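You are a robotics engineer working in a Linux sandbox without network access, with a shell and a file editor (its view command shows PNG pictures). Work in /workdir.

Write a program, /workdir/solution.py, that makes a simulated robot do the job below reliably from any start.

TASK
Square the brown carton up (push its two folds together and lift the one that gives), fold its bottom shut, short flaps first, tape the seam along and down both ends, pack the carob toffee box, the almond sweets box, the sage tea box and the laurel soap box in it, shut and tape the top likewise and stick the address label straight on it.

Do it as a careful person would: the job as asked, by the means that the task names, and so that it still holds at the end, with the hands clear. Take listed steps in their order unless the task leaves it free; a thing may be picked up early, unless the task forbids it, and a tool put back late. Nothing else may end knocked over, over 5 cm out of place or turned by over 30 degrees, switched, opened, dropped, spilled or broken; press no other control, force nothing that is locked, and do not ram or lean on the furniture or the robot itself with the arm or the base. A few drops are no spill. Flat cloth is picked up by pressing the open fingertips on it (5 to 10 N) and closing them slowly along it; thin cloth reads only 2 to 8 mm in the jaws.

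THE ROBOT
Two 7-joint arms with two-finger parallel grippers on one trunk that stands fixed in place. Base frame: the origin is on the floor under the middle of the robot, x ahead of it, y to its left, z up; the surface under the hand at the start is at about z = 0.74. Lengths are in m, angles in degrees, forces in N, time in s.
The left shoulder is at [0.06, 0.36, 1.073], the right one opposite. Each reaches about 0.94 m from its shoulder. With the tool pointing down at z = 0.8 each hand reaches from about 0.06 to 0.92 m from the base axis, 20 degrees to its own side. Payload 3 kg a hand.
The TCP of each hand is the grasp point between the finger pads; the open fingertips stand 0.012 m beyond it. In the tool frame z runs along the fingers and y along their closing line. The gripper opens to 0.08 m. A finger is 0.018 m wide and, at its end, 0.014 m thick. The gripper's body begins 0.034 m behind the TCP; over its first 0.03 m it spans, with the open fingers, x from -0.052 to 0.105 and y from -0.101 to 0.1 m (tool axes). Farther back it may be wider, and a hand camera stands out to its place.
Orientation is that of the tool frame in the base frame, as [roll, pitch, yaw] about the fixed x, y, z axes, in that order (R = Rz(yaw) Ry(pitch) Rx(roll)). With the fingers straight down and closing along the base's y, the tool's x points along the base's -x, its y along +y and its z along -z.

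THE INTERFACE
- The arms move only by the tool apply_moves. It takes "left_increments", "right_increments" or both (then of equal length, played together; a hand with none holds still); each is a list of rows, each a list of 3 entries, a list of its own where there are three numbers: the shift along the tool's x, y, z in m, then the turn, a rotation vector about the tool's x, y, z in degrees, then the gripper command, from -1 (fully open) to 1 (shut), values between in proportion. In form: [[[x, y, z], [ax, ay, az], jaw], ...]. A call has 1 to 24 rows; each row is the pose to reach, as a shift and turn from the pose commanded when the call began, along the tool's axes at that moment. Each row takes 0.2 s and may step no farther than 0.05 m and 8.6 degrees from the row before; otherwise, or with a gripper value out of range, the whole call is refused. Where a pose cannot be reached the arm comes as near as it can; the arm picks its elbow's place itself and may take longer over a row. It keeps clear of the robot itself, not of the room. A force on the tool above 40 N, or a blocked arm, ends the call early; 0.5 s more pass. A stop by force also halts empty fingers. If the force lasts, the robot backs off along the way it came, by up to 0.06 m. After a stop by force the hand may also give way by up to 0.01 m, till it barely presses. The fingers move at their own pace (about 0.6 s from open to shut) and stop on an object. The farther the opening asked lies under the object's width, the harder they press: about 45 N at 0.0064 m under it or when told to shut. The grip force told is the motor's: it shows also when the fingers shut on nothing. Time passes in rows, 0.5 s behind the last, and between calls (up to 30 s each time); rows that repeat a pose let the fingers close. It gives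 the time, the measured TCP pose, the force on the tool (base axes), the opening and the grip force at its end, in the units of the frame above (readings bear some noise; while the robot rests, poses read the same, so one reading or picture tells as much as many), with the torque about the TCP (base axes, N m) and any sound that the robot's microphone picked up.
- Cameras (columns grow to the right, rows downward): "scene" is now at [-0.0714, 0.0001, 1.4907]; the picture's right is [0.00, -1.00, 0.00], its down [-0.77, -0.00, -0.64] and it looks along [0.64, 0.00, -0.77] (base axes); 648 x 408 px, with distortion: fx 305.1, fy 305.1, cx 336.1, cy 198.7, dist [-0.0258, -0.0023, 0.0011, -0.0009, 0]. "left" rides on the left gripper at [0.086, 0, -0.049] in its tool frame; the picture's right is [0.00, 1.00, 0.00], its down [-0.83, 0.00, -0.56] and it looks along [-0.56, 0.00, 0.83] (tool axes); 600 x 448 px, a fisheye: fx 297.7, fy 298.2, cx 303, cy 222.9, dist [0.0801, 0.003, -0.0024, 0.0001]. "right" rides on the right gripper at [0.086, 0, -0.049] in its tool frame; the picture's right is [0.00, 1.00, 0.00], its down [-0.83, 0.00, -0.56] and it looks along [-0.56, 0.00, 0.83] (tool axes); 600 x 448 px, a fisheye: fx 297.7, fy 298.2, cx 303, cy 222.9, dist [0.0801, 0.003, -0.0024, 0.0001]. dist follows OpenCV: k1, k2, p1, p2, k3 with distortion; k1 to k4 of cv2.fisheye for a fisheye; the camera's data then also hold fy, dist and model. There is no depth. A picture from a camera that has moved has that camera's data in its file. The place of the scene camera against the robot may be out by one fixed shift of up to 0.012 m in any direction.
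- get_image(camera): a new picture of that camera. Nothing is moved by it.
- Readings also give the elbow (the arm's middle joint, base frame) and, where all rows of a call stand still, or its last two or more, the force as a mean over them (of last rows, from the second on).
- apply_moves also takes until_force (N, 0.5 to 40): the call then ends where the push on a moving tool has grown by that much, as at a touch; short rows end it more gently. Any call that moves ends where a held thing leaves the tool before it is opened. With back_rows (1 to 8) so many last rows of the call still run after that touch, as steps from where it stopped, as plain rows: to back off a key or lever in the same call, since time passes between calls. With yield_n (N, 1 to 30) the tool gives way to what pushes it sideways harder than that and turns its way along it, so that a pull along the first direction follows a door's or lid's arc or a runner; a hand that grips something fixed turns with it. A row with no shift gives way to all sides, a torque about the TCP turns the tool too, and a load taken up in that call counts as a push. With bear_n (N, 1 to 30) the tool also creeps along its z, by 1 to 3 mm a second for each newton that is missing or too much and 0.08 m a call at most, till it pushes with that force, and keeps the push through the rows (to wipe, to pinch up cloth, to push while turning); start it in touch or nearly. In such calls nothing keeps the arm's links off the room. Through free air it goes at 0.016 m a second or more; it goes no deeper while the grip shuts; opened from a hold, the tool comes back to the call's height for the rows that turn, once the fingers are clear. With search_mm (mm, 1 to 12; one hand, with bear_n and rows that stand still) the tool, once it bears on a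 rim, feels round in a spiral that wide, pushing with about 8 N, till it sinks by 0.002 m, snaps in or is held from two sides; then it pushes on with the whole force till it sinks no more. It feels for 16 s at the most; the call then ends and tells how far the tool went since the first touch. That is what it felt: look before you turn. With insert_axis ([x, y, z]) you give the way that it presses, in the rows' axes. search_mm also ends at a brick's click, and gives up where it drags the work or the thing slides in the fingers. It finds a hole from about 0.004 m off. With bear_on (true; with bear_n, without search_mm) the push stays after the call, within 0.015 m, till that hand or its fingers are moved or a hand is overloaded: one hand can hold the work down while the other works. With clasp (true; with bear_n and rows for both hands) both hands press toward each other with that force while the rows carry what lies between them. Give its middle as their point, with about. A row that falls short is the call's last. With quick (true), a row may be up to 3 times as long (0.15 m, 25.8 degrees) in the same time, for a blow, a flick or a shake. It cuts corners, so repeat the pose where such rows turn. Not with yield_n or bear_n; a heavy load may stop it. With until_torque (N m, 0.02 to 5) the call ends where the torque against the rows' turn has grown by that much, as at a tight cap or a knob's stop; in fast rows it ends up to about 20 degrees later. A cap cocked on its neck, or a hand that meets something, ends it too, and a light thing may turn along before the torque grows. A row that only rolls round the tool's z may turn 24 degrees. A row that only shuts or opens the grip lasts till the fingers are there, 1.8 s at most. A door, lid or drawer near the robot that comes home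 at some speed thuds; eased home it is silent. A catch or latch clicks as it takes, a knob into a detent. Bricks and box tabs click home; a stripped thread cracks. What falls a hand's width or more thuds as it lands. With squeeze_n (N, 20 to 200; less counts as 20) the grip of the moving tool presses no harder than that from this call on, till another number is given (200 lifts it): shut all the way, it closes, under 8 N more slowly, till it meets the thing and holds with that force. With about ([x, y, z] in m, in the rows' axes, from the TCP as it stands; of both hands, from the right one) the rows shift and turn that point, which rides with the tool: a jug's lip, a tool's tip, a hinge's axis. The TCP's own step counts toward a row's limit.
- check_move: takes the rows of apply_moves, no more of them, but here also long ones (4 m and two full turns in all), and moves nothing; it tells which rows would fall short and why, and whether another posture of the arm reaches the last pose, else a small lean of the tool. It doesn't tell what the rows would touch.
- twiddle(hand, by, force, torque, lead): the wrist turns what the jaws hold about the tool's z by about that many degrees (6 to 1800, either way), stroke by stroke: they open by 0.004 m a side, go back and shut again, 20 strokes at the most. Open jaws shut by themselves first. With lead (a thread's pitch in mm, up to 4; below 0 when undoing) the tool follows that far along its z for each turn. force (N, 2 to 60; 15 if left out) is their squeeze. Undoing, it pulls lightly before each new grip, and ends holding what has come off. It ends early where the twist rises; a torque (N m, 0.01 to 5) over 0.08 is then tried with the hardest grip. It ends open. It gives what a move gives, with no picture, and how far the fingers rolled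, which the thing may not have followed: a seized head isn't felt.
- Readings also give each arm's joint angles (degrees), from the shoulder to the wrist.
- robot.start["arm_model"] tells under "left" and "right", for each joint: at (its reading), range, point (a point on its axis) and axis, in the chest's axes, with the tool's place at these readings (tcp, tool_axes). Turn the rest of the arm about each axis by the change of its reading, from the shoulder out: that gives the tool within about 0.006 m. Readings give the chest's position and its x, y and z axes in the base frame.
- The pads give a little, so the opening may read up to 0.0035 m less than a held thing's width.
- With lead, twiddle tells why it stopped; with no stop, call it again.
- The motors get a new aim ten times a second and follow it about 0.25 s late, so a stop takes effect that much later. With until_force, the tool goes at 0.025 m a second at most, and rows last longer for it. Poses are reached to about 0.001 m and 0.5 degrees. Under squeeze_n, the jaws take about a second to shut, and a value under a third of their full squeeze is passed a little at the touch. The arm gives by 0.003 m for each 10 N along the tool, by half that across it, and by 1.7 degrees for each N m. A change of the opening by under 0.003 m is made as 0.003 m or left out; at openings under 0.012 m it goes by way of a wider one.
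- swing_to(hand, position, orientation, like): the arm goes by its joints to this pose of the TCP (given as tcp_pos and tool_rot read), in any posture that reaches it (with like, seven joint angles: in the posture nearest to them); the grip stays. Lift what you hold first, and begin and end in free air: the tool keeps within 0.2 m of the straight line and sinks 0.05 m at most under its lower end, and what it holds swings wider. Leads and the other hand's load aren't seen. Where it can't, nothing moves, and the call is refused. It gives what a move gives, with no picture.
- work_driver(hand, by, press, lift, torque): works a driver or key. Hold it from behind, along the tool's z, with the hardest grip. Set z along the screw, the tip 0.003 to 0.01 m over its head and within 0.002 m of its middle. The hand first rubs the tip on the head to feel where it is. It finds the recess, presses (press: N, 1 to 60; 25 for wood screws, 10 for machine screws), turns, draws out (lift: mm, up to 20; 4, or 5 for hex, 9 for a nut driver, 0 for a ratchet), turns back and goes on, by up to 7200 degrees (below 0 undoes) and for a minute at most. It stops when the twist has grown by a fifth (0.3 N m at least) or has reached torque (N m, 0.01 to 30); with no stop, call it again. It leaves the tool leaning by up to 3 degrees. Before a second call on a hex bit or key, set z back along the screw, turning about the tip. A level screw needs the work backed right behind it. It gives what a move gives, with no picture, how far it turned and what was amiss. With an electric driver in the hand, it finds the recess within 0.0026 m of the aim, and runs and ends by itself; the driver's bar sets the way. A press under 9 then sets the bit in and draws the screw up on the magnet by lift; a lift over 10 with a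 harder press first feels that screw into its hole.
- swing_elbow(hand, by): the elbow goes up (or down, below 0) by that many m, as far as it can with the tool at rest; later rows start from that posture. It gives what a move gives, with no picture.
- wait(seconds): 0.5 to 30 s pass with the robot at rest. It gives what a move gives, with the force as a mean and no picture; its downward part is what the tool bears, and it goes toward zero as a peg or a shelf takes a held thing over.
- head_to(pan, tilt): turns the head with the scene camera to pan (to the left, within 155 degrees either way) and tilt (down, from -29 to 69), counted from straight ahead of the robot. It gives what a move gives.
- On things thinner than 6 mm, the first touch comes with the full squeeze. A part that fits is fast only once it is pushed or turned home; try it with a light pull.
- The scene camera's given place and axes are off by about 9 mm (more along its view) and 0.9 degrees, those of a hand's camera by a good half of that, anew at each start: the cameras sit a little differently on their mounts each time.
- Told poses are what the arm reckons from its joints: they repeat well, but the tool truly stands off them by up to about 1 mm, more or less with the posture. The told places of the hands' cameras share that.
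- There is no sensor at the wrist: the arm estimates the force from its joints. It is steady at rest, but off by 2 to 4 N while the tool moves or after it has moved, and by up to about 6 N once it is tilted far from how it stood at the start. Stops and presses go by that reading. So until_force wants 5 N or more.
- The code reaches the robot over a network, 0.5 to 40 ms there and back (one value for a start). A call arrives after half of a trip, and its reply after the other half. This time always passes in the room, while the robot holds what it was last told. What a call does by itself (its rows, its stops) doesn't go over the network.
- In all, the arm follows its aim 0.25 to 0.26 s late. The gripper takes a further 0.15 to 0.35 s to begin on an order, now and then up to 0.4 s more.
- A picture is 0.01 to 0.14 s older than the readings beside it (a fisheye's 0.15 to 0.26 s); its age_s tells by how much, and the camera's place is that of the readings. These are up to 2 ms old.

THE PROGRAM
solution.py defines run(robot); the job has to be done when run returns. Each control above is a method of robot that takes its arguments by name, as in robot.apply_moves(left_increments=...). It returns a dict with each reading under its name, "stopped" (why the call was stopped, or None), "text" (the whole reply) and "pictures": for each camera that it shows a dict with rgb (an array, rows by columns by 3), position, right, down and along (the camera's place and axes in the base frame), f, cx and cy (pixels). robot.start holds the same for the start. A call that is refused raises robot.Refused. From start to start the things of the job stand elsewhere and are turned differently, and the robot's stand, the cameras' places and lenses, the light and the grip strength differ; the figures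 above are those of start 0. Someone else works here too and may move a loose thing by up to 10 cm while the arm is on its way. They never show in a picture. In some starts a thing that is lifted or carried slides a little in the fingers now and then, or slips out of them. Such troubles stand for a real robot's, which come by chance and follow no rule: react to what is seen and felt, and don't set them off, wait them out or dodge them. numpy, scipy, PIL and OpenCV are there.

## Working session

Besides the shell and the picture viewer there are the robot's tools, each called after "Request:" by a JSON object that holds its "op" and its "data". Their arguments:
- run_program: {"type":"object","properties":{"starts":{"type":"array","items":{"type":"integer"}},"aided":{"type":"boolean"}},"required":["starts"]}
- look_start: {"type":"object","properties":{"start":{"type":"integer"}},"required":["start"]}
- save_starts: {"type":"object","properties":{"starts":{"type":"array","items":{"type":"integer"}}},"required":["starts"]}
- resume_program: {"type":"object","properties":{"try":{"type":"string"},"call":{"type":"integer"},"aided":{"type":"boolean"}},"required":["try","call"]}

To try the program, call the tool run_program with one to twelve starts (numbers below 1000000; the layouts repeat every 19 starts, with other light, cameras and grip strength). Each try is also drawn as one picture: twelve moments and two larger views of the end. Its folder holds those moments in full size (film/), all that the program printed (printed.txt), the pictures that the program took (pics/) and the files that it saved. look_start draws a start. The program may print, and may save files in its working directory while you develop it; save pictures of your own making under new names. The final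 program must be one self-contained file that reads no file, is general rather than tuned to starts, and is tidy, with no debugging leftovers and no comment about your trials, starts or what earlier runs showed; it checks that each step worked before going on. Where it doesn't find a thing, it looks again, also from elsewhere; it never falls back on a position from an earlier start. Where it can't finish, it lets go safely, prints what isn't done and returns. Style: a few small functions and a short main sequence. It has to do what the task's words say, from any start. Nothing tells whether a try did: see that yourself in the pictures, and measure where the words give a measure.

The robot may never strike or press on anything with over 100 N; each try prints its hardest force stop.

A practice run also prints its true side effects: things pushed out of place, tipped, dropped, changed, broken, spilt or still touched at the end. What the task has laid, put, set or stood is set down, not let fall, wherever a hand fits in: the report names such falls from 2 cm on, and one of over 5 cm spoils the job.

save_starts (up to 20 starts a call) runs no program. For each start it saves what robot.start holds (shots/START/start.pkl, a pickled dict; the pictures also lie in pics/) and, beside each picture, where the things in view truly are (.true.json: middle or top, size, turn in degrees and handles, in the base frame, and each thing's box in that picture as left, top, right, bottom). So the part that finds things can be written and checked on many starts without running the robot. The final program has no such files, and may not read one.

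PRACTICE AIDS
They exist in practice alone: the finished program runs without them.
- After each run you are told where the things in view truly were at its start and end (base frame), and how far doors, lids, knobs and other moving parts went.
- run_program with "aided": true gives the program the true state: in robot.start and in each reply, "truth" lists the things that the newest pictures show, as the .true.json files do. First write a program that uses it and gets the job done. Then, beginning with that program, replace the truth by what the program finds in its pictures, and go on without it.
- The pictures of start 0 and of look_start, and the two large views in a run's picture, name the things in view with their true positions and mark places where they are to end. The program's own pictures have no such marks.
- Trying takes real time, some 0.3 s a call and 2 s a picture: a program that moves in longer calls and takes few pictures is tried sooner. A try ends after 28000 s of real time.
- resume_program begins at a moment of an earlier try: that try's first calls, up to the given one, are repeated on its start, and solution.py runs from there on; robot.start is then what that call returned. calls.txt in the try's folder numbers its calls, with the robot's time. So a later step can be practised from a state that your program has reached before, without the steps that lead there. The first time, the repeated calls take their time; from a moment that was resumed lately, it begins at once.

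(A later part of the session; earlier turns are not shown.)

```bash
cd /workdir; cat src/layout.py src/scene.py
```

```text
def blocks_of(name, T):
    """Blocks (pose and half sizes) that wrap a thing."""
    if name in BOXES:
        parts = [([0, 0, -BOXES[name][2] / 2], np.array(BOXES[name]) / 2)]
    elif name == "label":
        parts = [([0.026, 0, -0.0375], [0.06, 0.06, 0.0375]), ([0, 0, 0], [0.057, 0.038, 0.001])]
    elif name == "tape gun":
        parts = [([0.037, 0.009, 0], [0.05, 0.05, 0.029]), ([0.115, -0.035, 0], [0.04, 0.027, 0.029]), ([-0.08, -0.017, 0], [0.06, 0.012, 0.018])]
    else:
        return [(T @ pose([0.068, 0, 0.133], turn(Y, 27)), np.array([0.003, 0.21, 0.15]))]
    return [(T @ pose(middle), np.array(half)) for middle, half in parts]


def block_around(F, solids):
    corners = placed(np.linalg.inv(F), solids.reshape(-1, 3))
    return F @ pose((corners.max(0) + corners.min(0)) / 2), np.ptp(corners, axis=0) / 2


def thinned(balls):
    return balls[np.unique(np.round(balls / 0.015), axis=0, return_index=True)[1]]


def swept(steps, load=HAND_BALLS):
    """Balls that wrap the hands and wrists all along a course; the load is the right hand's."""
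    balls = []
    for hand in HANDS:
        path = [step[hand] for step in steps if hand in step]
        poses = np.array([T for A, B in zip(path[:1] + path, path) for T in leg(A, B, 1 + int(gap(A, B)[0] / 0.02))]).reshape(-1, 4, 4)
        balls.append(carried(np.vstack([WRIST_BALLS, load if hand == "right" else HAND_BALLS]), poses[:, :3, 3], poses[:, :3, :3]).reshape(-1, 4))
    return thinned(np.vstack(balls))


def crust(shapes):
    """Small balls all over the panels of some shapes of the carton."""
    solids = np.concatenate(shapes)
    shares = np.stack(np.meshgrid(np.linspace(0, 1, 9), [0.5], np.linspace(0, 1, 4)), -1).reshape(-1, 3)
    points = (solids[:, :1] + shares @ (solids[:, [4, 2, 1]] - solids[:, :1])).reshape(-1, 3)
    return thinned(np.column_stack([points, np.full(len(points), 0.004)]))


def moved(balls, F):
    return np.column_stack([placed(F, balls[:, :3]), balls[:, 3]])


def standing_up(F, square=80):
    middle = F @ pose(0.075 * np.cos(np.radians(square)) * X)
    return [both(rolling_over, at_level(middle, 0.81), at_level(F, ON_FLAPS + 0.002), 0.104, lean) for lean in (20, 10, 35)]


def turning_over(C, W, quarter):
    """Courses for the first or second quarter of turning the carton over, which take it from one frame to another."""
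    hold, lever, edge = [([0.05, 0, ON_FLAPS - 0.005], [0.152, 0, 0.117], 0.087), ([0.032, 0, ON_END + 0.04], [0.081, 0, 0.144], 0.104)][quarter]
    return [both(tipping, at_level(C, 0) @ pose(hold), W @ pose(edge * X), lever, lean) for lean in (45, 35, 55)]


def opening_courses(F, W):
    return [opening(F), overbending(F, 24), standing_up(F)[0], both(carrying, at_level(F, BOTTOM_RIM), at_level(W, BOTTOM_RIM))]


def closing_courses(W):
    rims = [at_level(W, z) for z in (BOTTOM_RIM, TOP_RIM)]
    return [turning_over(W, W, 0)[0], turning_over(W @ pose(-0.035 * X), W, 1)[0]] + [steps for C in rims for steps in (both(splaying, C), both(short_folding, C, 0.014), long_folding(C))] + [both(creasing, rims[0])]


def taping_courses(W, lean):
    return [sum(taping(at_level(W, z), lean).values(), []) for z in (BOTTOM_RIM, TOP_RIM)]


def opening_zone():
    """The room that hands and carton take up while it is squared up and stood on end, about its lowest wall."""
    F = level(0, 0, TABLE, 0)
    shapes = [lying(0, 0, 0, a) for a in range(2, 135, 12)] + [panels(pose(0.88 * Z, turn(X, a)), 90) for a in range(0, 91, 15)]
    return np.vstack([crust(shapes + [panels(pose(ON_FLAPS * Z), 90)]), swept(sum(opening_courses(F, F)[:3], []))])


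def closing_zone():
    """The room that hands and carton take up while it is shut, turned over and packed, about its middle."""
    W = level(0, 0, TABLE, 0)
    shapes = [panels(pose(z * Z), 90, (a, 0, a, 0), lower) for z, lower in ((ON_FLAPS, 0), (ON_BOTTOM, 90)) for a in (-100, -50)]
    shapes += [panels(pose([s, 0, z], turn(Y, a)), 90, (90,) * 4) for s, z, a in ((0.02, 0.9, -45), (-0.035, ON_END, -90), (-0.02, 0.87, -135))]
    return np.vstack([crust(shapes), *map(swept, closing_courses(W))])


def taping_zone(lean):
    return np.vstack([swept(steps, gun_balls()) for steps in taping_courses(level(0, 0, TABLE, 0), lean)])


def flat_zone(route):
    """The room that the flat carton takes up along a route."""
    poses = route[:1] + [F for A, B in zip(route, route[1:]) for F in leg(A, B, 6)]
    rim = np.array([[x, y, 0.008, 0.004] for x in np.linspace(-0.1, 0.25, 15) for y in np.linspace(-0.12, 0.12, 11) if abs(y) > 0.11 or abs(x - 0.075) > 0.17])
    return np.array([moved(rim, F) for F in poses])


def room_for(zone, F, blocks):
    """The least distance between some blocks and a zone that is given about a frame on the table."""
    back = np.linalg.inv(at_level(F, 0))
    return float(clearance(zone, [(back @ place, half) for place, half in blocks]))


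def footing(table, F, length, width):
    """How far the corners of a rectangle about a frame are inside the table's edge."""
    return min(inside(table, p) for p in placed(F, (CORNERS[::2] - 0.5) * [length, width, 0]))


def first_workable(options, worth, works, what):
    """The best of some options that passes a costly test."""
    ranked = sorted(((worth(option), k) for k, option in enumerate(options)), reverse=True)
    for value, k in ranked[:40]:
        if works(options[k]):
            return options[k]
    raise Failed(f"there is no room to {what}")


def reachable(arms, courses, load=HAND_BALLS):
    """Whether the arms could follow all of some courses once the boxes are out of the way."""
    before, arms.links["right"].load = arms.links["right"].load, load
    able = all(arms.plan(steps, ("carton", *BOXES), 0.1)[0] > 0 for steps in courses)
    arms.links["right"].load = before
    return able


def fixtures(arms):
    return blocks_without(arms, "carton", *BOXES)


def blocks_without(arms, *names):
    return [block for name, blocks in arms.blocks.items() if name not in names for block in blocks]


def choose_bench(arms, table, places, wanted):
    """Where on the table the carton is shut, packed and labelled, and how much of the wanted lean the tape gun can have there."""
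    zone, fixed = closing_zone(), fixtures(arms)
    zones = {lean: taping_zone(lean) for lean in np.linspace(wanted, 56, 1 + int(np.ceil((wanted - 56) / 8)))}
    visits = [swept(peeling(places["label"], LABEL_GRIPS[0])), swept(taking_gun(places["tape gun"]))]

    def worth(option):
        W, lean, room = option
        x, y = W[:2, 3]
        awkward = 0.1 * abs(x - 0.46) + 0.3 * max(0, 0.4 - x) + 0.03 * abs(y + 0.17) + 0.3 * max(0, abs(y + 0.17) - 0.08)
        return min(room, room_for(zones[lean], W, fixed + [arms.links["right"].column])) - awkward - 4e-4 * abs(bearing(W[:, 0]) + 145 + 280 * (x - 0.46)) + 0.002 * lean

    def room_at(W):
        carton = [(hovering(W, 0.06), np.array([LONG, WIDE, 0.06]))]
        return min(0.03, room_for(zone, W, fixed), footing(table, W, 0.2, 0.15) + 0.01, *(clearance(balls, carton) for balls in visits))

    def works(option):
        W, lean, _ = option
        return (reachable(arms, closing_courses(W)) and reachable(arms, taping_courses(W, lean), gun_balls())
                and any(reachable(arms, [sticking(F, grip)]) for F in label_spots(W) for grip in LABEL_GRIPS))

    benches = [level(x, y, TABLE, 211 - 280 * (x - 0.46) + askew) for x in np.arange(0.32, 0.53, 0.02) for y in np.arange(-0.3, 0, 0.02) for askew in (-6, 0, 6, 12)]
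    options = [(W, lean, room) for W, room in zip(benches, map(room_at, benches)) for lean in zones]
    return first_workable(options, worth, works, "shut the carton")[:2]


def choose_opening(arms, table, flat, bench):
    """Where the carton is squared up: where it lies, if that will do."""
    zone, fixed = opening_zone(), fixtures(arms)

    def worth(F):
        x, y = F[:2, 3]
        cramped = 0.1 * max(0, 0.46 - x) + 0.3 * max(0, 0.41 - x) + 0.2 * max(0, y + 0.1) + 3e-4 * abs(bearing(F[:, 0]) + 85)
        room = min(0.018, room_for(zone, F, fixed), footing(table, F, 0.2, 0.15) + 0.01)
        return room - cramped - 0.02 * gap(F, bench)[0] - 0.02 * gap(F, flat)[0] + 0.004 * (F is flat)

    options = [flat] + [level(x, y, TABLE, yaw) for x in np.arange(0.32, 0.57, 0.02) for y in np.arange(-0.34, 0, 0.015) for yaw in (-78, -85, -92)]
    return first_workable(options, worth, lambda F: reachable(arms, opening_courses(F, bench)), "square the carton up")


def drags(F, G):
    return [both(dragging, F, G, askew) for askew in (0, 25, -25)]


def choose_route(arms, table, flat, goal):
    """The poses through which the flat carton is dragged to a goal."""
    fixed = fixtures(arms)

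    def through(*stops):
        return [flat] + [F for A, B in zip(stops, stops[1:]) for F in leg(A, B, 1 + int(gap(A, B)[1] / 65))]

    def worth(route):
        room = np.minimum(clearance(flat_zone(route), fixed), 0.02)
        borne = min(0.1, *(inside(table, placed(F, 0.075 * X)) for F in route[1:]))
        return room[2:].min() + room.mean() + borne - sum(0.004 + 0.03 * gap(A, B)[0] for A, B in zip(route, route[1:]))

    def works(route):
        return all(any(reachable(arms, [steps]) for steps in drags(F, G)) for F, G in zip(route, route[1:]))

    aside = [(x, y, 0) for x in np.arange(-0.12, 0.13, 0.03) for y in np.arange(-0.12, 0.13, 0.03)]
    vias = [shifted(blend(flat, goal, share), shift) for share in (0, 0.33, 0.67, 1) for shift in aside]
    return first_workable([through(flat, goal)] + [through(flat, via, goal) for via in vias], worth, works, "drag the carton")


def low_down(balls):
    return balls[balls[:, 2] - balls[:, 3] < TABLE + 0.06]


def needed_room(route, bench):
    """Balls over the part of the table that has to be free of boxes."""
    slide = [panels(at_level(F, ON_FLAPS), 90) for F in leg(route[-1], bench, 5)]
    strokes = [swept(steps) for F, G in zip(route, route[1:]) for steps in drags(F, G)]
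    return low_down(np.vstack([moved(opening_zone(), at_level(route[-1], 0)), moved(closing_zone(), at_level(bench, 0)), crust(slide), *strokes, *flat_zone(route)[1:]]))


def ease(arms, hand, B):
    """By how much a place is neither too near a hand's shoulder nor too far from it."""
    return 0.205 - abs(np.hypot(*(B[:2, 3] - arms.links[hand].points[1, :2])) - 0.575)


def handy(arms, B):
    return [hand for hand in HANDS if ease(arms, hand, B) > 0]


def choose_parking(arms, table, name, hands, needed, bench):
    """A free place out of the way to which one of some hands can take a box; if there is none, one that both hands reach."""
    others, fingers = blocks_without(arms, name), np.array([[0, 0, 0, 0.08], [0, 0.08, 0.07, 0.05], [0, -0.08, 0.07, 0.05]])
    spots = [level(x, y, TABLE + BOXES[name][2], 0) for x in np.arange(0.2, 0.8, 0.02) for y in np.arange(-0.1, 0.6, 0.02)]
    spots = [B for B in spots if inside(table, B[:2, 3]) > 0.06 and clearance(moved(fingers, B), others) > 0.01]
    spots.sort(key=lambda B: gap(B, shifted(bench, 0.4 * Y))[0] - min(0.11, inside(table, B[:2, 3])))
    aside, shared = [B for B in spots if clearance(needed, blocks_of(name, B)) > 0.03], [B for B in spots if len(handy(arms, B)) > 1]
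    for some, hand in product((aside, shared), hands):
        for B in [B for B in some if ease(arms, hand, B) > 0.01][:20]:
            if arms.plan(lowering(hand, box_grips(B)[1], CARRY), [name])[0] > 0:
                return B
    raise Failed(f"there is no room for the {name}")


def grip_room(others, B):
    """How much room the hand has to take a box from above."""
    return max(float(clearance(swept(grasping("left", G, 0.078)), others)) for G in box_grips(B))


def freedom(arms, name, B):
    """Above 0 if a box at a place could be taken."""
    return min(grip_room(blocks_without(arms, name), B) - 0.008, 0.3 * max(ease(arms, hand, B) for hand in HANDS))


def nudges(arms, name, B, push):
    """The courses of a push, for the hands whose wrists it suits."""
    courses = {hand: nudging(hand, B, BOXES[name], *push) for hand in HANDS}
    return [steps for hand, steps in courses.items() if ease(arms, hand, steps[0][hand] @ pose(-0.1 * Z)) > 0]


def choose_nudge(arms, table, name, B):
    """The push that frees a box that stands too near something or out of easy reach."""
    others = blocks_without(arms, name)
    body = crust([[(CORNERS[:, [0, 2, 1]] - [0.5, 0.5, 1]) * BOXES[name]]]) * [1, 1, 1, 0]

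    @cache
    def gain(side, distance):
        end = B @ pose(distance * turn(Z, 90 * side)[:, 0])
        passing = min(clearance(moved(body, F), others) for F in leg(B, end, 4))
        return min(0.012, freedom(arms, name, end)) + 2 * min(0.004, passing) + min(0.07, inside(table, end[:2, 3])) - 0.05 * distance

    def worth(push):
        room = clearance(swept(nudging("right", B, BOXES[name], *push), SHUT_BALLS), others)
        return gain(*push[:2]) + 3 * min(0.008, room) + 0.1 * min(0.03, room) - 1e-4 * push[3] - 1e-3 * (push[2] % 180 > 0)

    pushes = product(range(4), (0.03, 0.055, 0.08, 0.11), range(0, 360, 45), (0, 30))
    pushes = [push for push in pushes if gain(*push[:2]) > gain(0, 0) and nudges(arms, name, B, push)]
    return first_workable(pushes, worth, lambda push: any(reachable(arms, [steps]) for steps in nudges(arms, name, B, push)), f"push the {name} free")


def choose_aside(arms, table, C, B):
    """Where the open carton leaves the hand room to take a box that has fallen next to it."""
    (place, half), others = arms.blocks["carton"][0], blocks_without(arms, "carton")
    body = crust([panels(pose(ON_BOTTOM * Z), 90, lower=90)])

    def worth(W):
        passing = min(room_for(body, F, others) for F in leg(C, W, 3))
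        room = grip_room([(W @ np.linalg.inv(C) @ place, half)], B)
        return min(0.015, room) + 2 * min(0.005, passing) + min(0, footing(table, W, 0.2, 0.15)) - 0.05 * gap(C, W)[0]

    options = [shifted(C, r * turn(Z, a)[:, 0]) for r in (0.04, 0.07, 0.1, 0.13) for a in range(0, 360, 20)]
    return first_workable(options, worth, lambda W: reachable(arms, [both(carrying, at_level(C, TOP_RIM), at_level(W, TOP_RIM))]), "move the carton aside")


HOME = both(lambda hand: way(hand, FAST, pose([0.48, -SIDE[hand] * 0.46, 1.16], aim(-Z, -X))))
AHEAD = (-5, 52)
SPREAD = [0.03, 0.03, 8, 10, 15, 15, 15, 15]


def alike(T, other):
    """Of a level pose and the same turned half round, the one that is more like another."""
    return T if T[:3, 0] @ other[:3, 0] > 0 else T @ level(0, 0, 0, 180)


class Scene:
    """What the cameras have shown of the table and the things on it."""

    def __init__(self, arms):
        self.arms, self.places, self.homes, self.gaze = arms, {}, {}, None
        self.mounts = {camera: np.eye(4) for camera in CAMERAS}
        self.table = self.bench = self.lean = self.needed = self.carton = self.states = self.shape = self.angles = None
        self.held = self.holder = self.grip = None

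    def view(self, camera, gaze=AHEAD):
        robot = self.arms.robot
        if camera == "scene" and gaze != self.gaze:
            robot.head_to(pan=gaze[0], tilt=gaze[1])
            robot.wait(seconds=0.5)
            self.gaze = gaze
        return View(robot.get_image(camera=camera)["pictures"][camera], camera, self.mounts[camera])

    def views_around(self):
        """Views of the table, each from somewhere else."""
        yield self.view("scene")
        self.arms.ready(HOME)
        for gaze in (AHEAD, (20, 50), (-30, 50), (-5, 65)):
            yield self.view("scene", gaze)
        for hand, x, y in (("left", 0.42, 0.15), ("left", 0.62, 0.2), ("right", 0.45, -0.2), ("right", 0.45, -0.5)):
            steps = way(hand, FAST, pose([x, y, 1.1], aim(-Z, -X)))
            if self.arms.plan(steps)[0] > 0:
                self.arms.ready(steps)
                yield self.view(hand)

    def seek(self, name, finder, *views):
        for view in chain(views, self.views_around()):
            found = finder(view)
            if found is not None:
                return found
        raise Failed(f"the {name} is nowhere to be seen")

    def note(self, name, T):
        self.places[name] = alike(T, self.places.get(name, T)) if name in BOXES else T
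        self.arms.blocks[name] = blocks_of(name, T)

    def find(self, name, *views):
        self.note(name, self.seek(name, FINDERS[name], *views))

    def survey(self):
        self.arms.ready(HOME)
        view = self.view("scene")
        self.table = self.seek("table", find_table, view)
        leaflet = find_leaflet(view, self.table)
        if leaflet is not None:
            self.note("leaflet", leaflet)
        for name in FINDERS:
            self.find(name, view)
        self.expect(self.seek("carton", lambda view: find_flat([view]), view), (lying, [2]))

    def calibrate(self):
        """Each hand looks at the boxes from four sides."""
        middle, views = np.mean([self.places[name][:3, 3] for name in BOXES], 0), [self.view("scene")]
        for hand in HANDS:
            inward = bearing(self.arms.links[hand].points[1] - middle)
            for roll, height in ((45, 1.06), (-15, 0.94), (-75, 1.06), (-135, 0.94), (-45, 1.0)):
                steps = way(hand, FAST, pose([*middle[:2], height], aim(-Z, turn(Z, inward - SIDE[hand] * roll)[:, 0])))
                if self.arms.plan(steps)[0] > 0:
                    self.arms.ready(steps)
                    views.append(self.view(hand))
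            self.arms.ready(HOME)
        self.mounts = camera_mounts(views, self.places)

    def expect(self, F, *states):
        """Takes note of where the carton is and of the states (shape and angles) that it may be in, the likeliest first."""
        self.carton, self.states, (self.shape, self.angles) = at_level(F, TABLE), states, states[0]
        self.arms.blocks["carton"] = [block_around(F, shape(*F[:2, 3], bearing(F[:, 0]), *angles)) for shape, angles in states]

    def best_fit(self, views, places):
        fits = [(shape, *fit_carton(views, shape, np.r_[place, angles], SPREAD[:3 + len(angles)]), 0.04 * (k > 0))
                for place in places for k, (shape, angles) in enumerate(self.states)]
        return max(fits, key=lambda found: found[2] - found[3])[:3]

    def carton_view(self, camera):
        """A view without the bits of outline that belong to other things or to the table's edge."""
        view = self.view(camera)
        others = np.array([placed(place, (2 * CORNERS - 1) * half) for place, half in blocks_without(self.arms, "carton")])
        on_table = np.array([inside(self.table, point) > 0.02 for point in view.at_height(view.card, TABLE)], bool)
        view.card = view.card[on_table & (silhouette_misses(others, view.pose, view.card) > 4)]
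        return view

    def look(self):
        """Measures the carton with all cameras; it, or a box, may have been moved."""
        place = np.r_[self.carton[:2, 3], bearing(self.carton[:, 0])]
        for _ in range(2):
            views = [self.carton_view(camera) for camera in CAMERAS if (camera, self.held) != ("right", "tape gun")]
            for name in set(BOXES) & set(self.arms.blocks):
                B = find_box(views[-1], name)
                if B is not None and not close(B, self.places[name], 0.025, 360):
                    self.note(name, B)
            shape, values, share = self.best_fit(views, [place])
            if share < 0.6:
                middle = np.median(views[-1].at_height(views[-1].card, TABLE + 0.06), 0)[:2] if len(views[-1].card) else place[:2]
                places = [place + [x, y, 0] for x in (-0.07, 0, 0.07) for y in (-0.07, 0, 0.07)] + [[*middle, place[2] + yaw] for yaw in range(-75, 90, 25)]
                rough = self.best_fit(views[-1:], places)[1]
                shape, values, share = self.best_fit(views, [rough[:3]])
            if share >= 0.6:
                return self.expect(level(*values[:2], TABLE, values[2]), (shape, values[3:]))
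            self.arms.withdraw()
        raise Failed("the carton does not look as it should")

    def hold(self, name=None, hand=None, grip=None):
        """Takes note of what a hand holds and of how it holds that, or of the hands' being empty."""
        self.held, self.holder, self.grip = name, hand, grip
        self.arms.blocks.pop(name, None)
        self.arms.links["right"].load, self.arms.top_pace = (gun_balls(), EASY) if name == "tape gun" else (HAND_BALLS, FAST)

    def look_at_grip(self):
        if self.held == "tape gun":
            check(np.allclose(handle_distances(self.view("right")), self.grip, 0.05, 0.0045), "the tape gun has slid in the hand")
        elif self.held == "address label":
            grip = find_label_grip(self.view("right"), self.arms.at("left"), self.grip)
            if grip is not None:
                self.grip = grip
                return
            L = find_label(self.view("scene"))
            if L is not None and close(L, self.places["label"], 0.04, 20):
                self.hold()
                raise Failed("the label has stayed on its feeder")

    def approach(self, courses, touched, look):
        """Takes the hands to the start of a course and looks from there; tells which course it is."""
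        for tries in range(4):
            if tries > 1:
                self.arms.withdraw(tries - 2)
            chosen = self.arms.ready(*courses(), touched=touched)
            look(starts(courses()[chosen]))
            if self.arms.poised(courses()[chosen], touched):
                return chosen
        raise Failed(f"the hands do not get to the {touched[0]}")

    def at_carton(self, courses):
        chosen = self.approach(courses, ["carton"], lambda hands: (self.look_at_grip(), self.look()))
        return courses()[chosen]

    def at_thing(self, name, courses, *touched):
        return self.approach(courses, [name, "carton", *touched], lambda hands: self.find(name, *map(self.view, hands)))
```

```bash
cd /workdir; cat tmp/sim.py; sed -n 1,75p src/strokes.py
```

```text
# kinematic test bench: python3 tmp/sim.py mode first last [verbose]   mode: b = boxes only, f = full job; seeds <19 are the real layouts
import sys,pickle,builtins,traceback,os
SRC=os.environ.get('SRC','/workdir/src')
for _p in 'motion reach arms strokes camera sight layout scene job'.split(): exec(compile(open(f'{SRC}/{_p}.py').read(),_p+'.py','exec'))
np.set_printoptions(precision=3,suppress=True,linewidth=180)
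LAY=pickle.load(open('/workdir/tmp/lay19.pkl','rb')); VERB=len(sys.argv)>4
def fp(T): return '(%.3f,%.3f,%.0f)'%(*T[:2,3],bearing(T[:,0]))
def say(*a):
    if VERB: builtins.print(*a,flush=True)
def rect_gap(A,B):
    """gap between the lowest blocks of two things"""
    pts=np.array([[x,y,0,0] for x in np.linspace(-1,1,7) for y in np.linspace(-1,1,7)])
    def one(a,b): return min(float(clearance(np.column_stack([placed(at_level(p,0),pts[:,:3]*h),pts[:,3]]),[(at_level(q,0),g) for q,g in b])) for p,h in a)
    return min(one(A,B),one(B,A))
def corner(table):
    t=table[:,0]; return np.array([t[:,0].max()-.76,t[:,1].max(),0])
def flat_block(F): return [block_around(F,lying(*F[:2,3],bearing(F[:,0]),2))]
def make(seed):
    rng=np.random.default_rng(seed); s=LAY[seed%19]; W=dict(places={k:v.copy() for k,v in s['places'].items()},table=s['table'].copy(),carton=s['carton'].copy(),first=s['first'])
    if seed<38: return W,rng
    sh=np.array([rng.uniform(.2,.35),rng.uniform(.35,.55),0])-corner(s['table']); sh=np.clip(sh,-.05,.05)
    W['table']=(W['table']+sh[:2]).astype(np.float32)
    while True:
        j=lambda T,d,a: shifted(T,sh+np.r_[rng.uniform(-d,d,2),0])@level(0,0,0,rng.uniform(-a,a))
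        P={k:j(v,.025,10) for k,v in s['places'].items() if k not in BOXES}
        mid=s['carton']@pose(.075*X); C=j(mid,.03,25 if rng.random()<.7 else 180)@pose(-.075*X)
        bl={k:blocks_of(k,v) for k,v in P.items()}; bl['carton']=flat_block(C); ks=list(bl)
        if all(rect_gap(bl[a],bl[b])>.012 for i,a in enumerate(ks) for b in ks[:i]) and inside(W['table'],placed(C,.075*X))>.13: break
    c=corner(W['table'])
    for name in BOXES:
        for _ in range(2000):
            B=level(c[0]+rng.uniform(.08,.36),c[1]-rng.uniform(.17,.48),TABLE+BOXES[name][2],rng.uniform(-180,180)); b=blocks_of(name,B)
            if all(rect_gap(b,o)>(.025 if k in BOXES else .015) for k,o in bl.items()) and all(gap(B,P[k])[0]>.095 for k in BOXES if k in P): break
        P[name]=B; bl[name]=b
    W['places']=P; W['carton']=C
    return W,rng
class Fake:
    class Refused(Exception): pass
    def __init__(s,W,rng,slip,moves):
        s.W,s.rng,s.start=W,rng,W['first']; s.L={h:Linkage(s.start,h) for h in HANDS}; s.q={h:s.L[h].zero.copy() for h in HANDS}
        s.cmd={h:s.tcp(h) for h in HANDS}; s.w={h:.08 for h in HANDS}; s.held={}; s.t=0; s.n=0; s.notes=[]; s.slip=slip; s.moves=moves; s.packed=set(); s.scene=None; s.doom=None; s.grip=rng.uniform(15,30)
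    def note(s,x):
        say('   !',x)
        if x not in s.notes: s.notes.append(x)
    def tcp(s,h): p,R=s.L[h].forward(s.q[h][None])[:2]; return pose(p[0],R[0])
    def reading(s,stopped=None):
        s.n+=1; o=dict(stopped=stopped,t=s.t,heard='rip')
        for h in HANDS:
            T=s.tcp(h); o.update({h+'_tcp_pos':T[:3,3].tolist(),h+'_tool_rot':Rotation.from_matrix(T[:3,:3]).as_euler('xyz',degrees=True).tolist(),h+'_force':[0,0,0],h+'_torque':[0,0,0],h+'_gripper_width':s.w[h],h+'_gripper_force':s.grip,h+'_joint angles':s.q[h].tolist()})
        return o
    def wait(s,seconds): s.t+=seconds+.5; return s.reading()
    def obstacles(s,name): 
        bl=[b for k,v in s.W['places'].items() if k!=name and k not in s.packed and k not in [x[0] for x in s.held.values()] for b in blocks_of(k,v)[:(1 if k=='label' else 9)]]
        C=s.W['carton']; return bl+([] if s.scene.shape is lying and False else [(hovering(C,.04),np.array([LONG,WIDE,.04]))] if s.scene.shape is not lying else flat_block(C))
    def land(s,name,B,fall):
        P=s.W['places']; C=s.W['carton']
        if name=='tape gun': P[name]=at_level(level(*B[:3,3],bearing(B[:,0])),GUN_HEIGHT); return
        if s.scene.shape is TOP_UP and (np.abs(placed(np.linalg.inv(C),B[:3,3])[:2])<[LONG,WIDE]).all(): s.packed.add(name); P[name]=level(*B[:3,3],bearing(B[:,0])); return
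        if inside(s.W['table'],B[:3,3])<.005: s.note('FLOOR'); raise SystemError('floor')
        B=level(*B[:2,3],TABLE+BOXES[name][2],bearing(B[:,0]))
        if fall:
            for k in range(400):
                N=shifted(B,np.r_[s.rng.normal(0,.003+.0004*k,2),0])@level(0,0,0,s.rng.normal(0,5+k/4))
                if rect_gap(blocks_of(name,N),s.obstacles(name))>.001 and inside(s.W['table'],N[:3,3])>.03: B=N; break
        P[name]=B
    def meddle(s,name):
        P=s.W['places']
        for k in range(200):
            a=s.rng.uniform(0,360); N=shifted(P[name],s.rng.uniform(.04,.1)*turn(Z,a)[:,0])@level(0,0,0,s.rng.uniform(-20,20))
            if rect_gap(blocks_of(name,N),s.obstacles(name))>.008 and inside(s.W['table'],N[:3,3])>.05: say('   someone moves',name,fp(P[name]),fp(N)); P[name]=N; return
    def sense(s,h):
        L=s.L[h]; b=L.balls(s.q[h]); P=s.W['places']
        for k in ('label','leaflet','tape gun'):
            if k in P and not (k=='tape gun' and s.scene.step in ('tape','return_gun','stow_gun') and h=='right') and not (k=='label' and s.scene.step=='stick_label'):
                c=float(clearance(b,blocks_of(k,P[k])))
                if c<-.004: s.note('HIT %s %s in %s'%(h,k,s.scene.step))
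        for k in BOXES:
            if k not in s.packed and k not in [x[0] for x in s.held.values()] and clearance(b[:-2],blocks_of(k,P[k]))<-.004: s.note('HIT %s %s in %s'%(h,k[:5],s.scene.step))
        if apart(b,s.L[other_hand(h)].balls(s.q[other_hand(h)]))<-.025: s.note('HIT arms in '+s.scene.step)
        T=s.tcp(h); wr=np.hypot(*(T[:3,3]-.2*T[:3,2]-L.points[1])[:2])
        if wr<.33 and T[2,3]<.93 and T[2,2]<-.7 and s.scene.busy: s.note('near %s %.2f'%(h,wr) if not any(x.startswith('near') for x in s.notes) else s.notes[0])
        if h in s.held and s.held[h][0] in BOXES and inside(s.W['table'],T[:3,3])<.02: s.note('over edge')
    def jaws(s,h,want):
        T=s.tcp(h); P=s.W['places']
        if h in s.held:
            name,G=s.held[h]
            if want>s.w[h]: del s.held[h]; s.land(name,T@G,(T@G)[2,3]>.84); s.w[h]=want
            return
        if want<s.w[h]:
            for name in (*BOXES,'tape gun'):
                if name in s.packed: continue
                wd=BOXES[name][1] if name in BOXES else .022; c=P[name] if name in BOXES else P[name]@GRIP
                if want<wd<s.w[h] and np.linalg.norm((c[:3,3]-T[:3,3])*[1,1,2])<.02:
                    s.held[h]=(name,np.linalg.inv(T)@P[name]); s.w[h]=wd; s.doom=s.t+s.rng.uniform(1,9) if name in BOXES and s.rng.random()<s.slip else None; return
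        s.w[h]=want
    def shove(s,h,before):
        T=s.tcp(h); tip=placed(T,TIP*Z); P=s.W['places']
        if h in s.held or s.w[h]>.025: return
        for name in BOXES:
            if name in s.packed or tip[2]>P[name][2,3]: continue
            u=placed(np.linalg.inv(P[name]),tip)[:2]; pen=np.array(BOXES[name][:2])/2+.011-np.abs(u)
            if (pen>0).all():
                if placed(before,TIP*Z)[2]>P[name][2,3]: s.note('LAND on '+name[:5])
                k=pen.argmin(); P[name]=P[name]@pose(-np.sign(u[k])*pen[k]*np.eye(3)[k])@level(0,0,0,s.rng.normal(0,1.5))
                if rect_gap(blocks_of(name,P[name]),blocks_of('label',P['label'])[:1])<-.004: s.note('box pushed into feeder')
    def apply_moves(s,left_increments=None,right_increments=None,**k):
        rows={h:r for h,r in zip(HANDS,(left_increments,right_increments)) if r}; base=dict(s.cmd); s.t+=.5
        for i in range(len(next(iter(rows.values())))):
            s.t+=.2
            for h,r in rows.items():
                T=base[h]@pose(r[i][0],Rotation.from_rotvec(r[i][1],degrees=True).as_matrix()); before=s.tcp(h); s.cmd[h]=T
                s.q[h]=s.L[h].toward(s.q[h][None],T,5)[0][0]; s.jaws(h,(1-r[i][2])*.04); s.shove(h,before); s.sense(h)
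                if h in s.held and s.doom and s.t>s.doom and T[2,3]>.8:
                    name,G=s.held.pop(h); s.land(name,s.tcp(h)@G,True); s.doom=None; s.w[h]=0; say('   slip',name,fp(s.W['places'][name])); s.cmd={h:s.tcp(h) for h in HANDS}; return s.reading('slip')
        if any(not close(s.tcp(h),s.cmd[h],.018,6) for h in rows): s.cmd={h:s.tcp(h) for h in HANDS}
        return s.reading()
    def swing_to(s,hand,position,orientation,like):
        T=pose(position,Rotation.from_euler('xyz',orientation,degrees=True).as_matrix()); q,miss=s.L[hand].toward(np.array(like,float)[None],T,30)
        if miss[0]>.003: raise s.Refused()
        q0=s.q[hand]
        for f in np.linspace(0,1,9)[1:]:
            s.q[hand]=q0+f*(q[0]-q0)
            if hand in s.held and s.held[hand][0] in BOXES and inside(s.W['table'],s.tcp(hand)[:3,3])<.02: s.note('swing over edge')
        s.t+=3; s.cmd[hand]=T; return s.reading()
class Blind(Scene):
    step=''; busy=False
    def view(s,camera,gaze=None): return None
    def seek(s,name,finder,*v): return s.carton
    def find(s,name,*views):
        R=s.arms.robot
        if views and name in BOXES and R.moves and name not in R.packed and R.rng.random()<.4: R.moves-=1; R.meddle(name)
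        s.note(name,shifted(R.W['places'][name],np.r_[R.rng.normal(0,.001,2),0]))
    def survey(s):
        W=s.arms.robot.W; s.arms.ready(HOME); s.table=W['table']
        for n in W['places']: s.find(n)
        s.expect(W['carton'],(lying,[2]))
    def calibrate(s): pass
    def look(s):
        R=s.arms.robot; s.expect(s.carton,s.states[0]); R.W['carton']=s.carton
        for n in set(BOXES)&set(s.arms.blocks):
            if not close(R.W['places'][n],s.places[n],.025,360): s.note(n,R.W['places'][n])
    def look_at_grip(s): pass
handle_distances=lambda v:np.zeros(2)
def _lay(s): s.play(*taping(s.C,s.lean,s.grip))
Strip.lay=_lay
def _wrap(name,show):
    old=globals()[name]
    def new(*a,**k):
        sc=a[0]; was=getattr(sc,'busy',None)
        if isinstance(sc,Scene): sc.busy=True; say('  >',name,*show(*a)); COUNT[name]=COUNT.get(name,0)+1
        try: return old(*a,**k)
        finally:
            if isinstance(sc,Scene): sc.busy=was
    globals()[name]=new
COUNT={}
for _n in ('nudge_box','take_box'): _wrap(_n,lambda sc,name,*a:(name,fp(sc.places[name]),*[fp(x) for x in a[:1]]))
def print(*a):
    say('  TROUBLE',*a,*['%s:%d'%(f.name,f.lineno) for f in traceback.extract_tb(sys.exc_info()[2])][-4:]); TR.append(str(a[0])[:44].replace('a move was stopped ',''))
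if os.environ.get('DEEP'):
    _p,_w,_e=Arms.plan,Arms.withdraw,Arms.enter
    def plan(s,steps,*a,**k):
        o=_p(s,steps,*a,**k); say('      plan %.2f'%o[0],''.join(h[0]+str(min(int(kind),2)) for h,kind,q in o[1]),{h[0]:fp(T) for h,T in starts(steps).items()},len(steps),traceback.extract_stack()[-2].name); return o
    def wd(s,*a): _w(s,*a); say('      withdraw',*[fp(s.aimed[h])+str(s.joints(h).round().astype(int)) for h in HANDS])
    def en(s,h,T,kind,q):
        o=_e(s,h,T,kind,q); say('      enter',h,kind,o,q.round().astype(int),s.joints(h).round().astype(int)); return o
    Arms.plan,Arms.withdraw,Arms.enter=plan,wd,en
def jump(scene):
    scene.arms.withdraw(); scene.expect(scene.bench,(TOP_UP,SPLAYED)); scene.arms.robot.W['carton']=scene.carton
def trial(seed,mode):
    global TR,LAST_SCENE
    TR=[]; COUNT.clear(); W,rng=make(seed); R=Fake(W,rng,0 if seed<19 else rng.choice([0,.2,.4]),0 if seed<19 else rng.choice([0,1,2])); R.scene=type('S',(),dict(step='',shape=lying,busy=False))
    arms=Arms(R); arms.keep_in_touch=lambda:None; LAST_SCENE=scene=R.scene=Blind(arms); t0=time.process_time(); res='ok'
    steps=[look_around,choose_places,lay_out]+([jump,pack,recentre] if mode=='b' else [square_up,splay,fold_short_flaps,fold_long_flaps,tape,return_gun,turn_over,splay,pack,recentre,fold_short_flaps,fold_long_flaps,tape,stow_gun,stick_label])
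    say({k:fp(v) for k,v in W['places'].items()},fp(W['carton']),corner(W['table']))
    try:
        for st in steps:
            scene.step=st.__name__; say('STEP',scene.step,'' if scene.bench is None else fp(scene.bench)); insist(st,scene)
        if len(R.packed)<4: res='NOT PACKED'
    except (GivenUp,SystemError) as e: res='FAIL '+scene.step
    except Exception as e: res='CRASH '+traceback.format_exc()[-400:]
    tr={x:TR.count(x) for x in TR}
    builtins.print(seed,res,'t%.0f cpu%.0f'%(R.t,time.process_time()-t0),'n%d'%COUNT.get('nudge_box',0),'k%d'%COUNT.get('take_box',0),tr or '',R.notes or '',flush=True)
if __name__=='__main__':
    for seed in (range(int(sys.argv[2]),int(sys.argv[3])+1) if ',' not in sys.argv[2] else [int(x) for x in sys.argv[2].split(',') if x]): trial(seed,sys.argv[1])


FAST, BRISK, EASY, SLOW, CREEP = 0.04, 0.025, 0.015, 0.008, 0.004
CARRY = 0.97


def way(hand, pace, *poses, jaw=None, wary=False):
    """Steps of one hand; the pace is in m a row, and wary steps end at a touch."""
    return [{hand: T, "pace": pace, "jaws": {} if jaw is None else {hand: jaw}, "wary": wary} for T in poses]


def both(stroke, *given):
    """Steps of a stroke that the two hands make together."""
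    return joined(*(stroke(hand, *given) for hand in HANDS))


def joined(one, other):
    return [{**a, **b, "jaws": {**a["jaws"], **b["jaws"]}} for a, b in zip(one, other)]


def leaning(C, point, out, tilt, edge=0):
    """Fingertips at a point of a frame, the wrist leaning toward the camera's side."""
    R = aim(-Z * np.cos(np.radians(tilt)) - out * np.sin(np.radians(tilt)), out)
    return C @ tool_at(point, R, (edge, 0, TIP))


def hovering(T, high):
    return shifted(T, high * Z)


def grasping(hand, T, jaw):
    return way(hand, FAST, hovering(T, 0.09), jaw=jaw) + way(hand, EASY, hovering(T, 0.05)) + way(hand, 0.005, T, wary=True) + way(hand, CREEP, T, jaw=0)


def box_grips(B):
    return [B @ pose(0.001 * Z, aim(-Z, sign * X)) for sign in (1, -1)]


def nudging(hand, B, size, side, distance, yaw, lean):
    """The shut fingertips go down beside a box and push it away from that side."""
    def tips(s, back=0):
        return leaning(B @ level(0, 0, 0, 90 * side), [s - size[side % 2] / 2 - TIP, 0, -0.012], turn(Z, yaw)[:, 0], -lean) @ pose(-back * Z)

    return (way(hand, FAST, tips(-0.016, 0.11), jaw=0) + way(hand, EASY, tips(-0.016, 0.04)) + way(hand, 0.005, tips(-0.016), wary=True)
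            + way(hand, SLOW, tips(distance), tips(distance - 0.016)) + way(hand, EASY, tips(distance - 0.016, 0.11)))


def lifting(hand, T, height):
    return way(hand, 0.01, hovering(T, 0.04)) + way(hand, BRISK, hovering(T, height - T[2, 3]))


def lowering(hand, T, height):
    return way(hand, BRISK, hovering(T, height - T[2, 3]), hovering(T, 0.04)) + way(hand, CREEP, T)


def releasing(hand, T, jaw, height):
    return way(hand, EASY, T, jaw=jaw) + way(hand, 0.012, hovering(T, 0.05)) + way(hand, BRISK, hovering(T, height - T[2, 3]))


def dragging(hand, F, G, askew=0):
    """Fingertips press on the flat carton and take it from one pose to another."""
    middle = placed(F, 0.075 * X)
    across = level(*middle, askew - 90 - bearing((np.linalg.inv(F) @ G)[:, 0]) / 2)
    held = leaning(across, [SIDE[hand] * 0.08, 0, 0.007], SIDE[hand] * X, 5)
    track = [T @ np.linalg.inv(F) @ held for T in leg(F, G, 4)]
    return (way(hand, FAST, hovering(held, 0.16), jaw=0.03) + way(hand, EASY, hovering(held, 0.03)) + way(hand, CREEP, held)
            + way(hand, 0.012, *track) + way(hand, EASY, hovering(track[-1], 0.03)) + way(hand, FAST, hovering(track[-1], 0.16)))


def backing(F, tilt, back=0.0, height=0.0):
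    """The left fingers stand behind the fold that stays on the table."""
    return leaning(F, [-0.102 - back, 0, height + 0.0023 + 0.018 * np.sin(np.radians(tilt))], -X, tilt, -FINGER)


def free_fold(angle, push, height):
```

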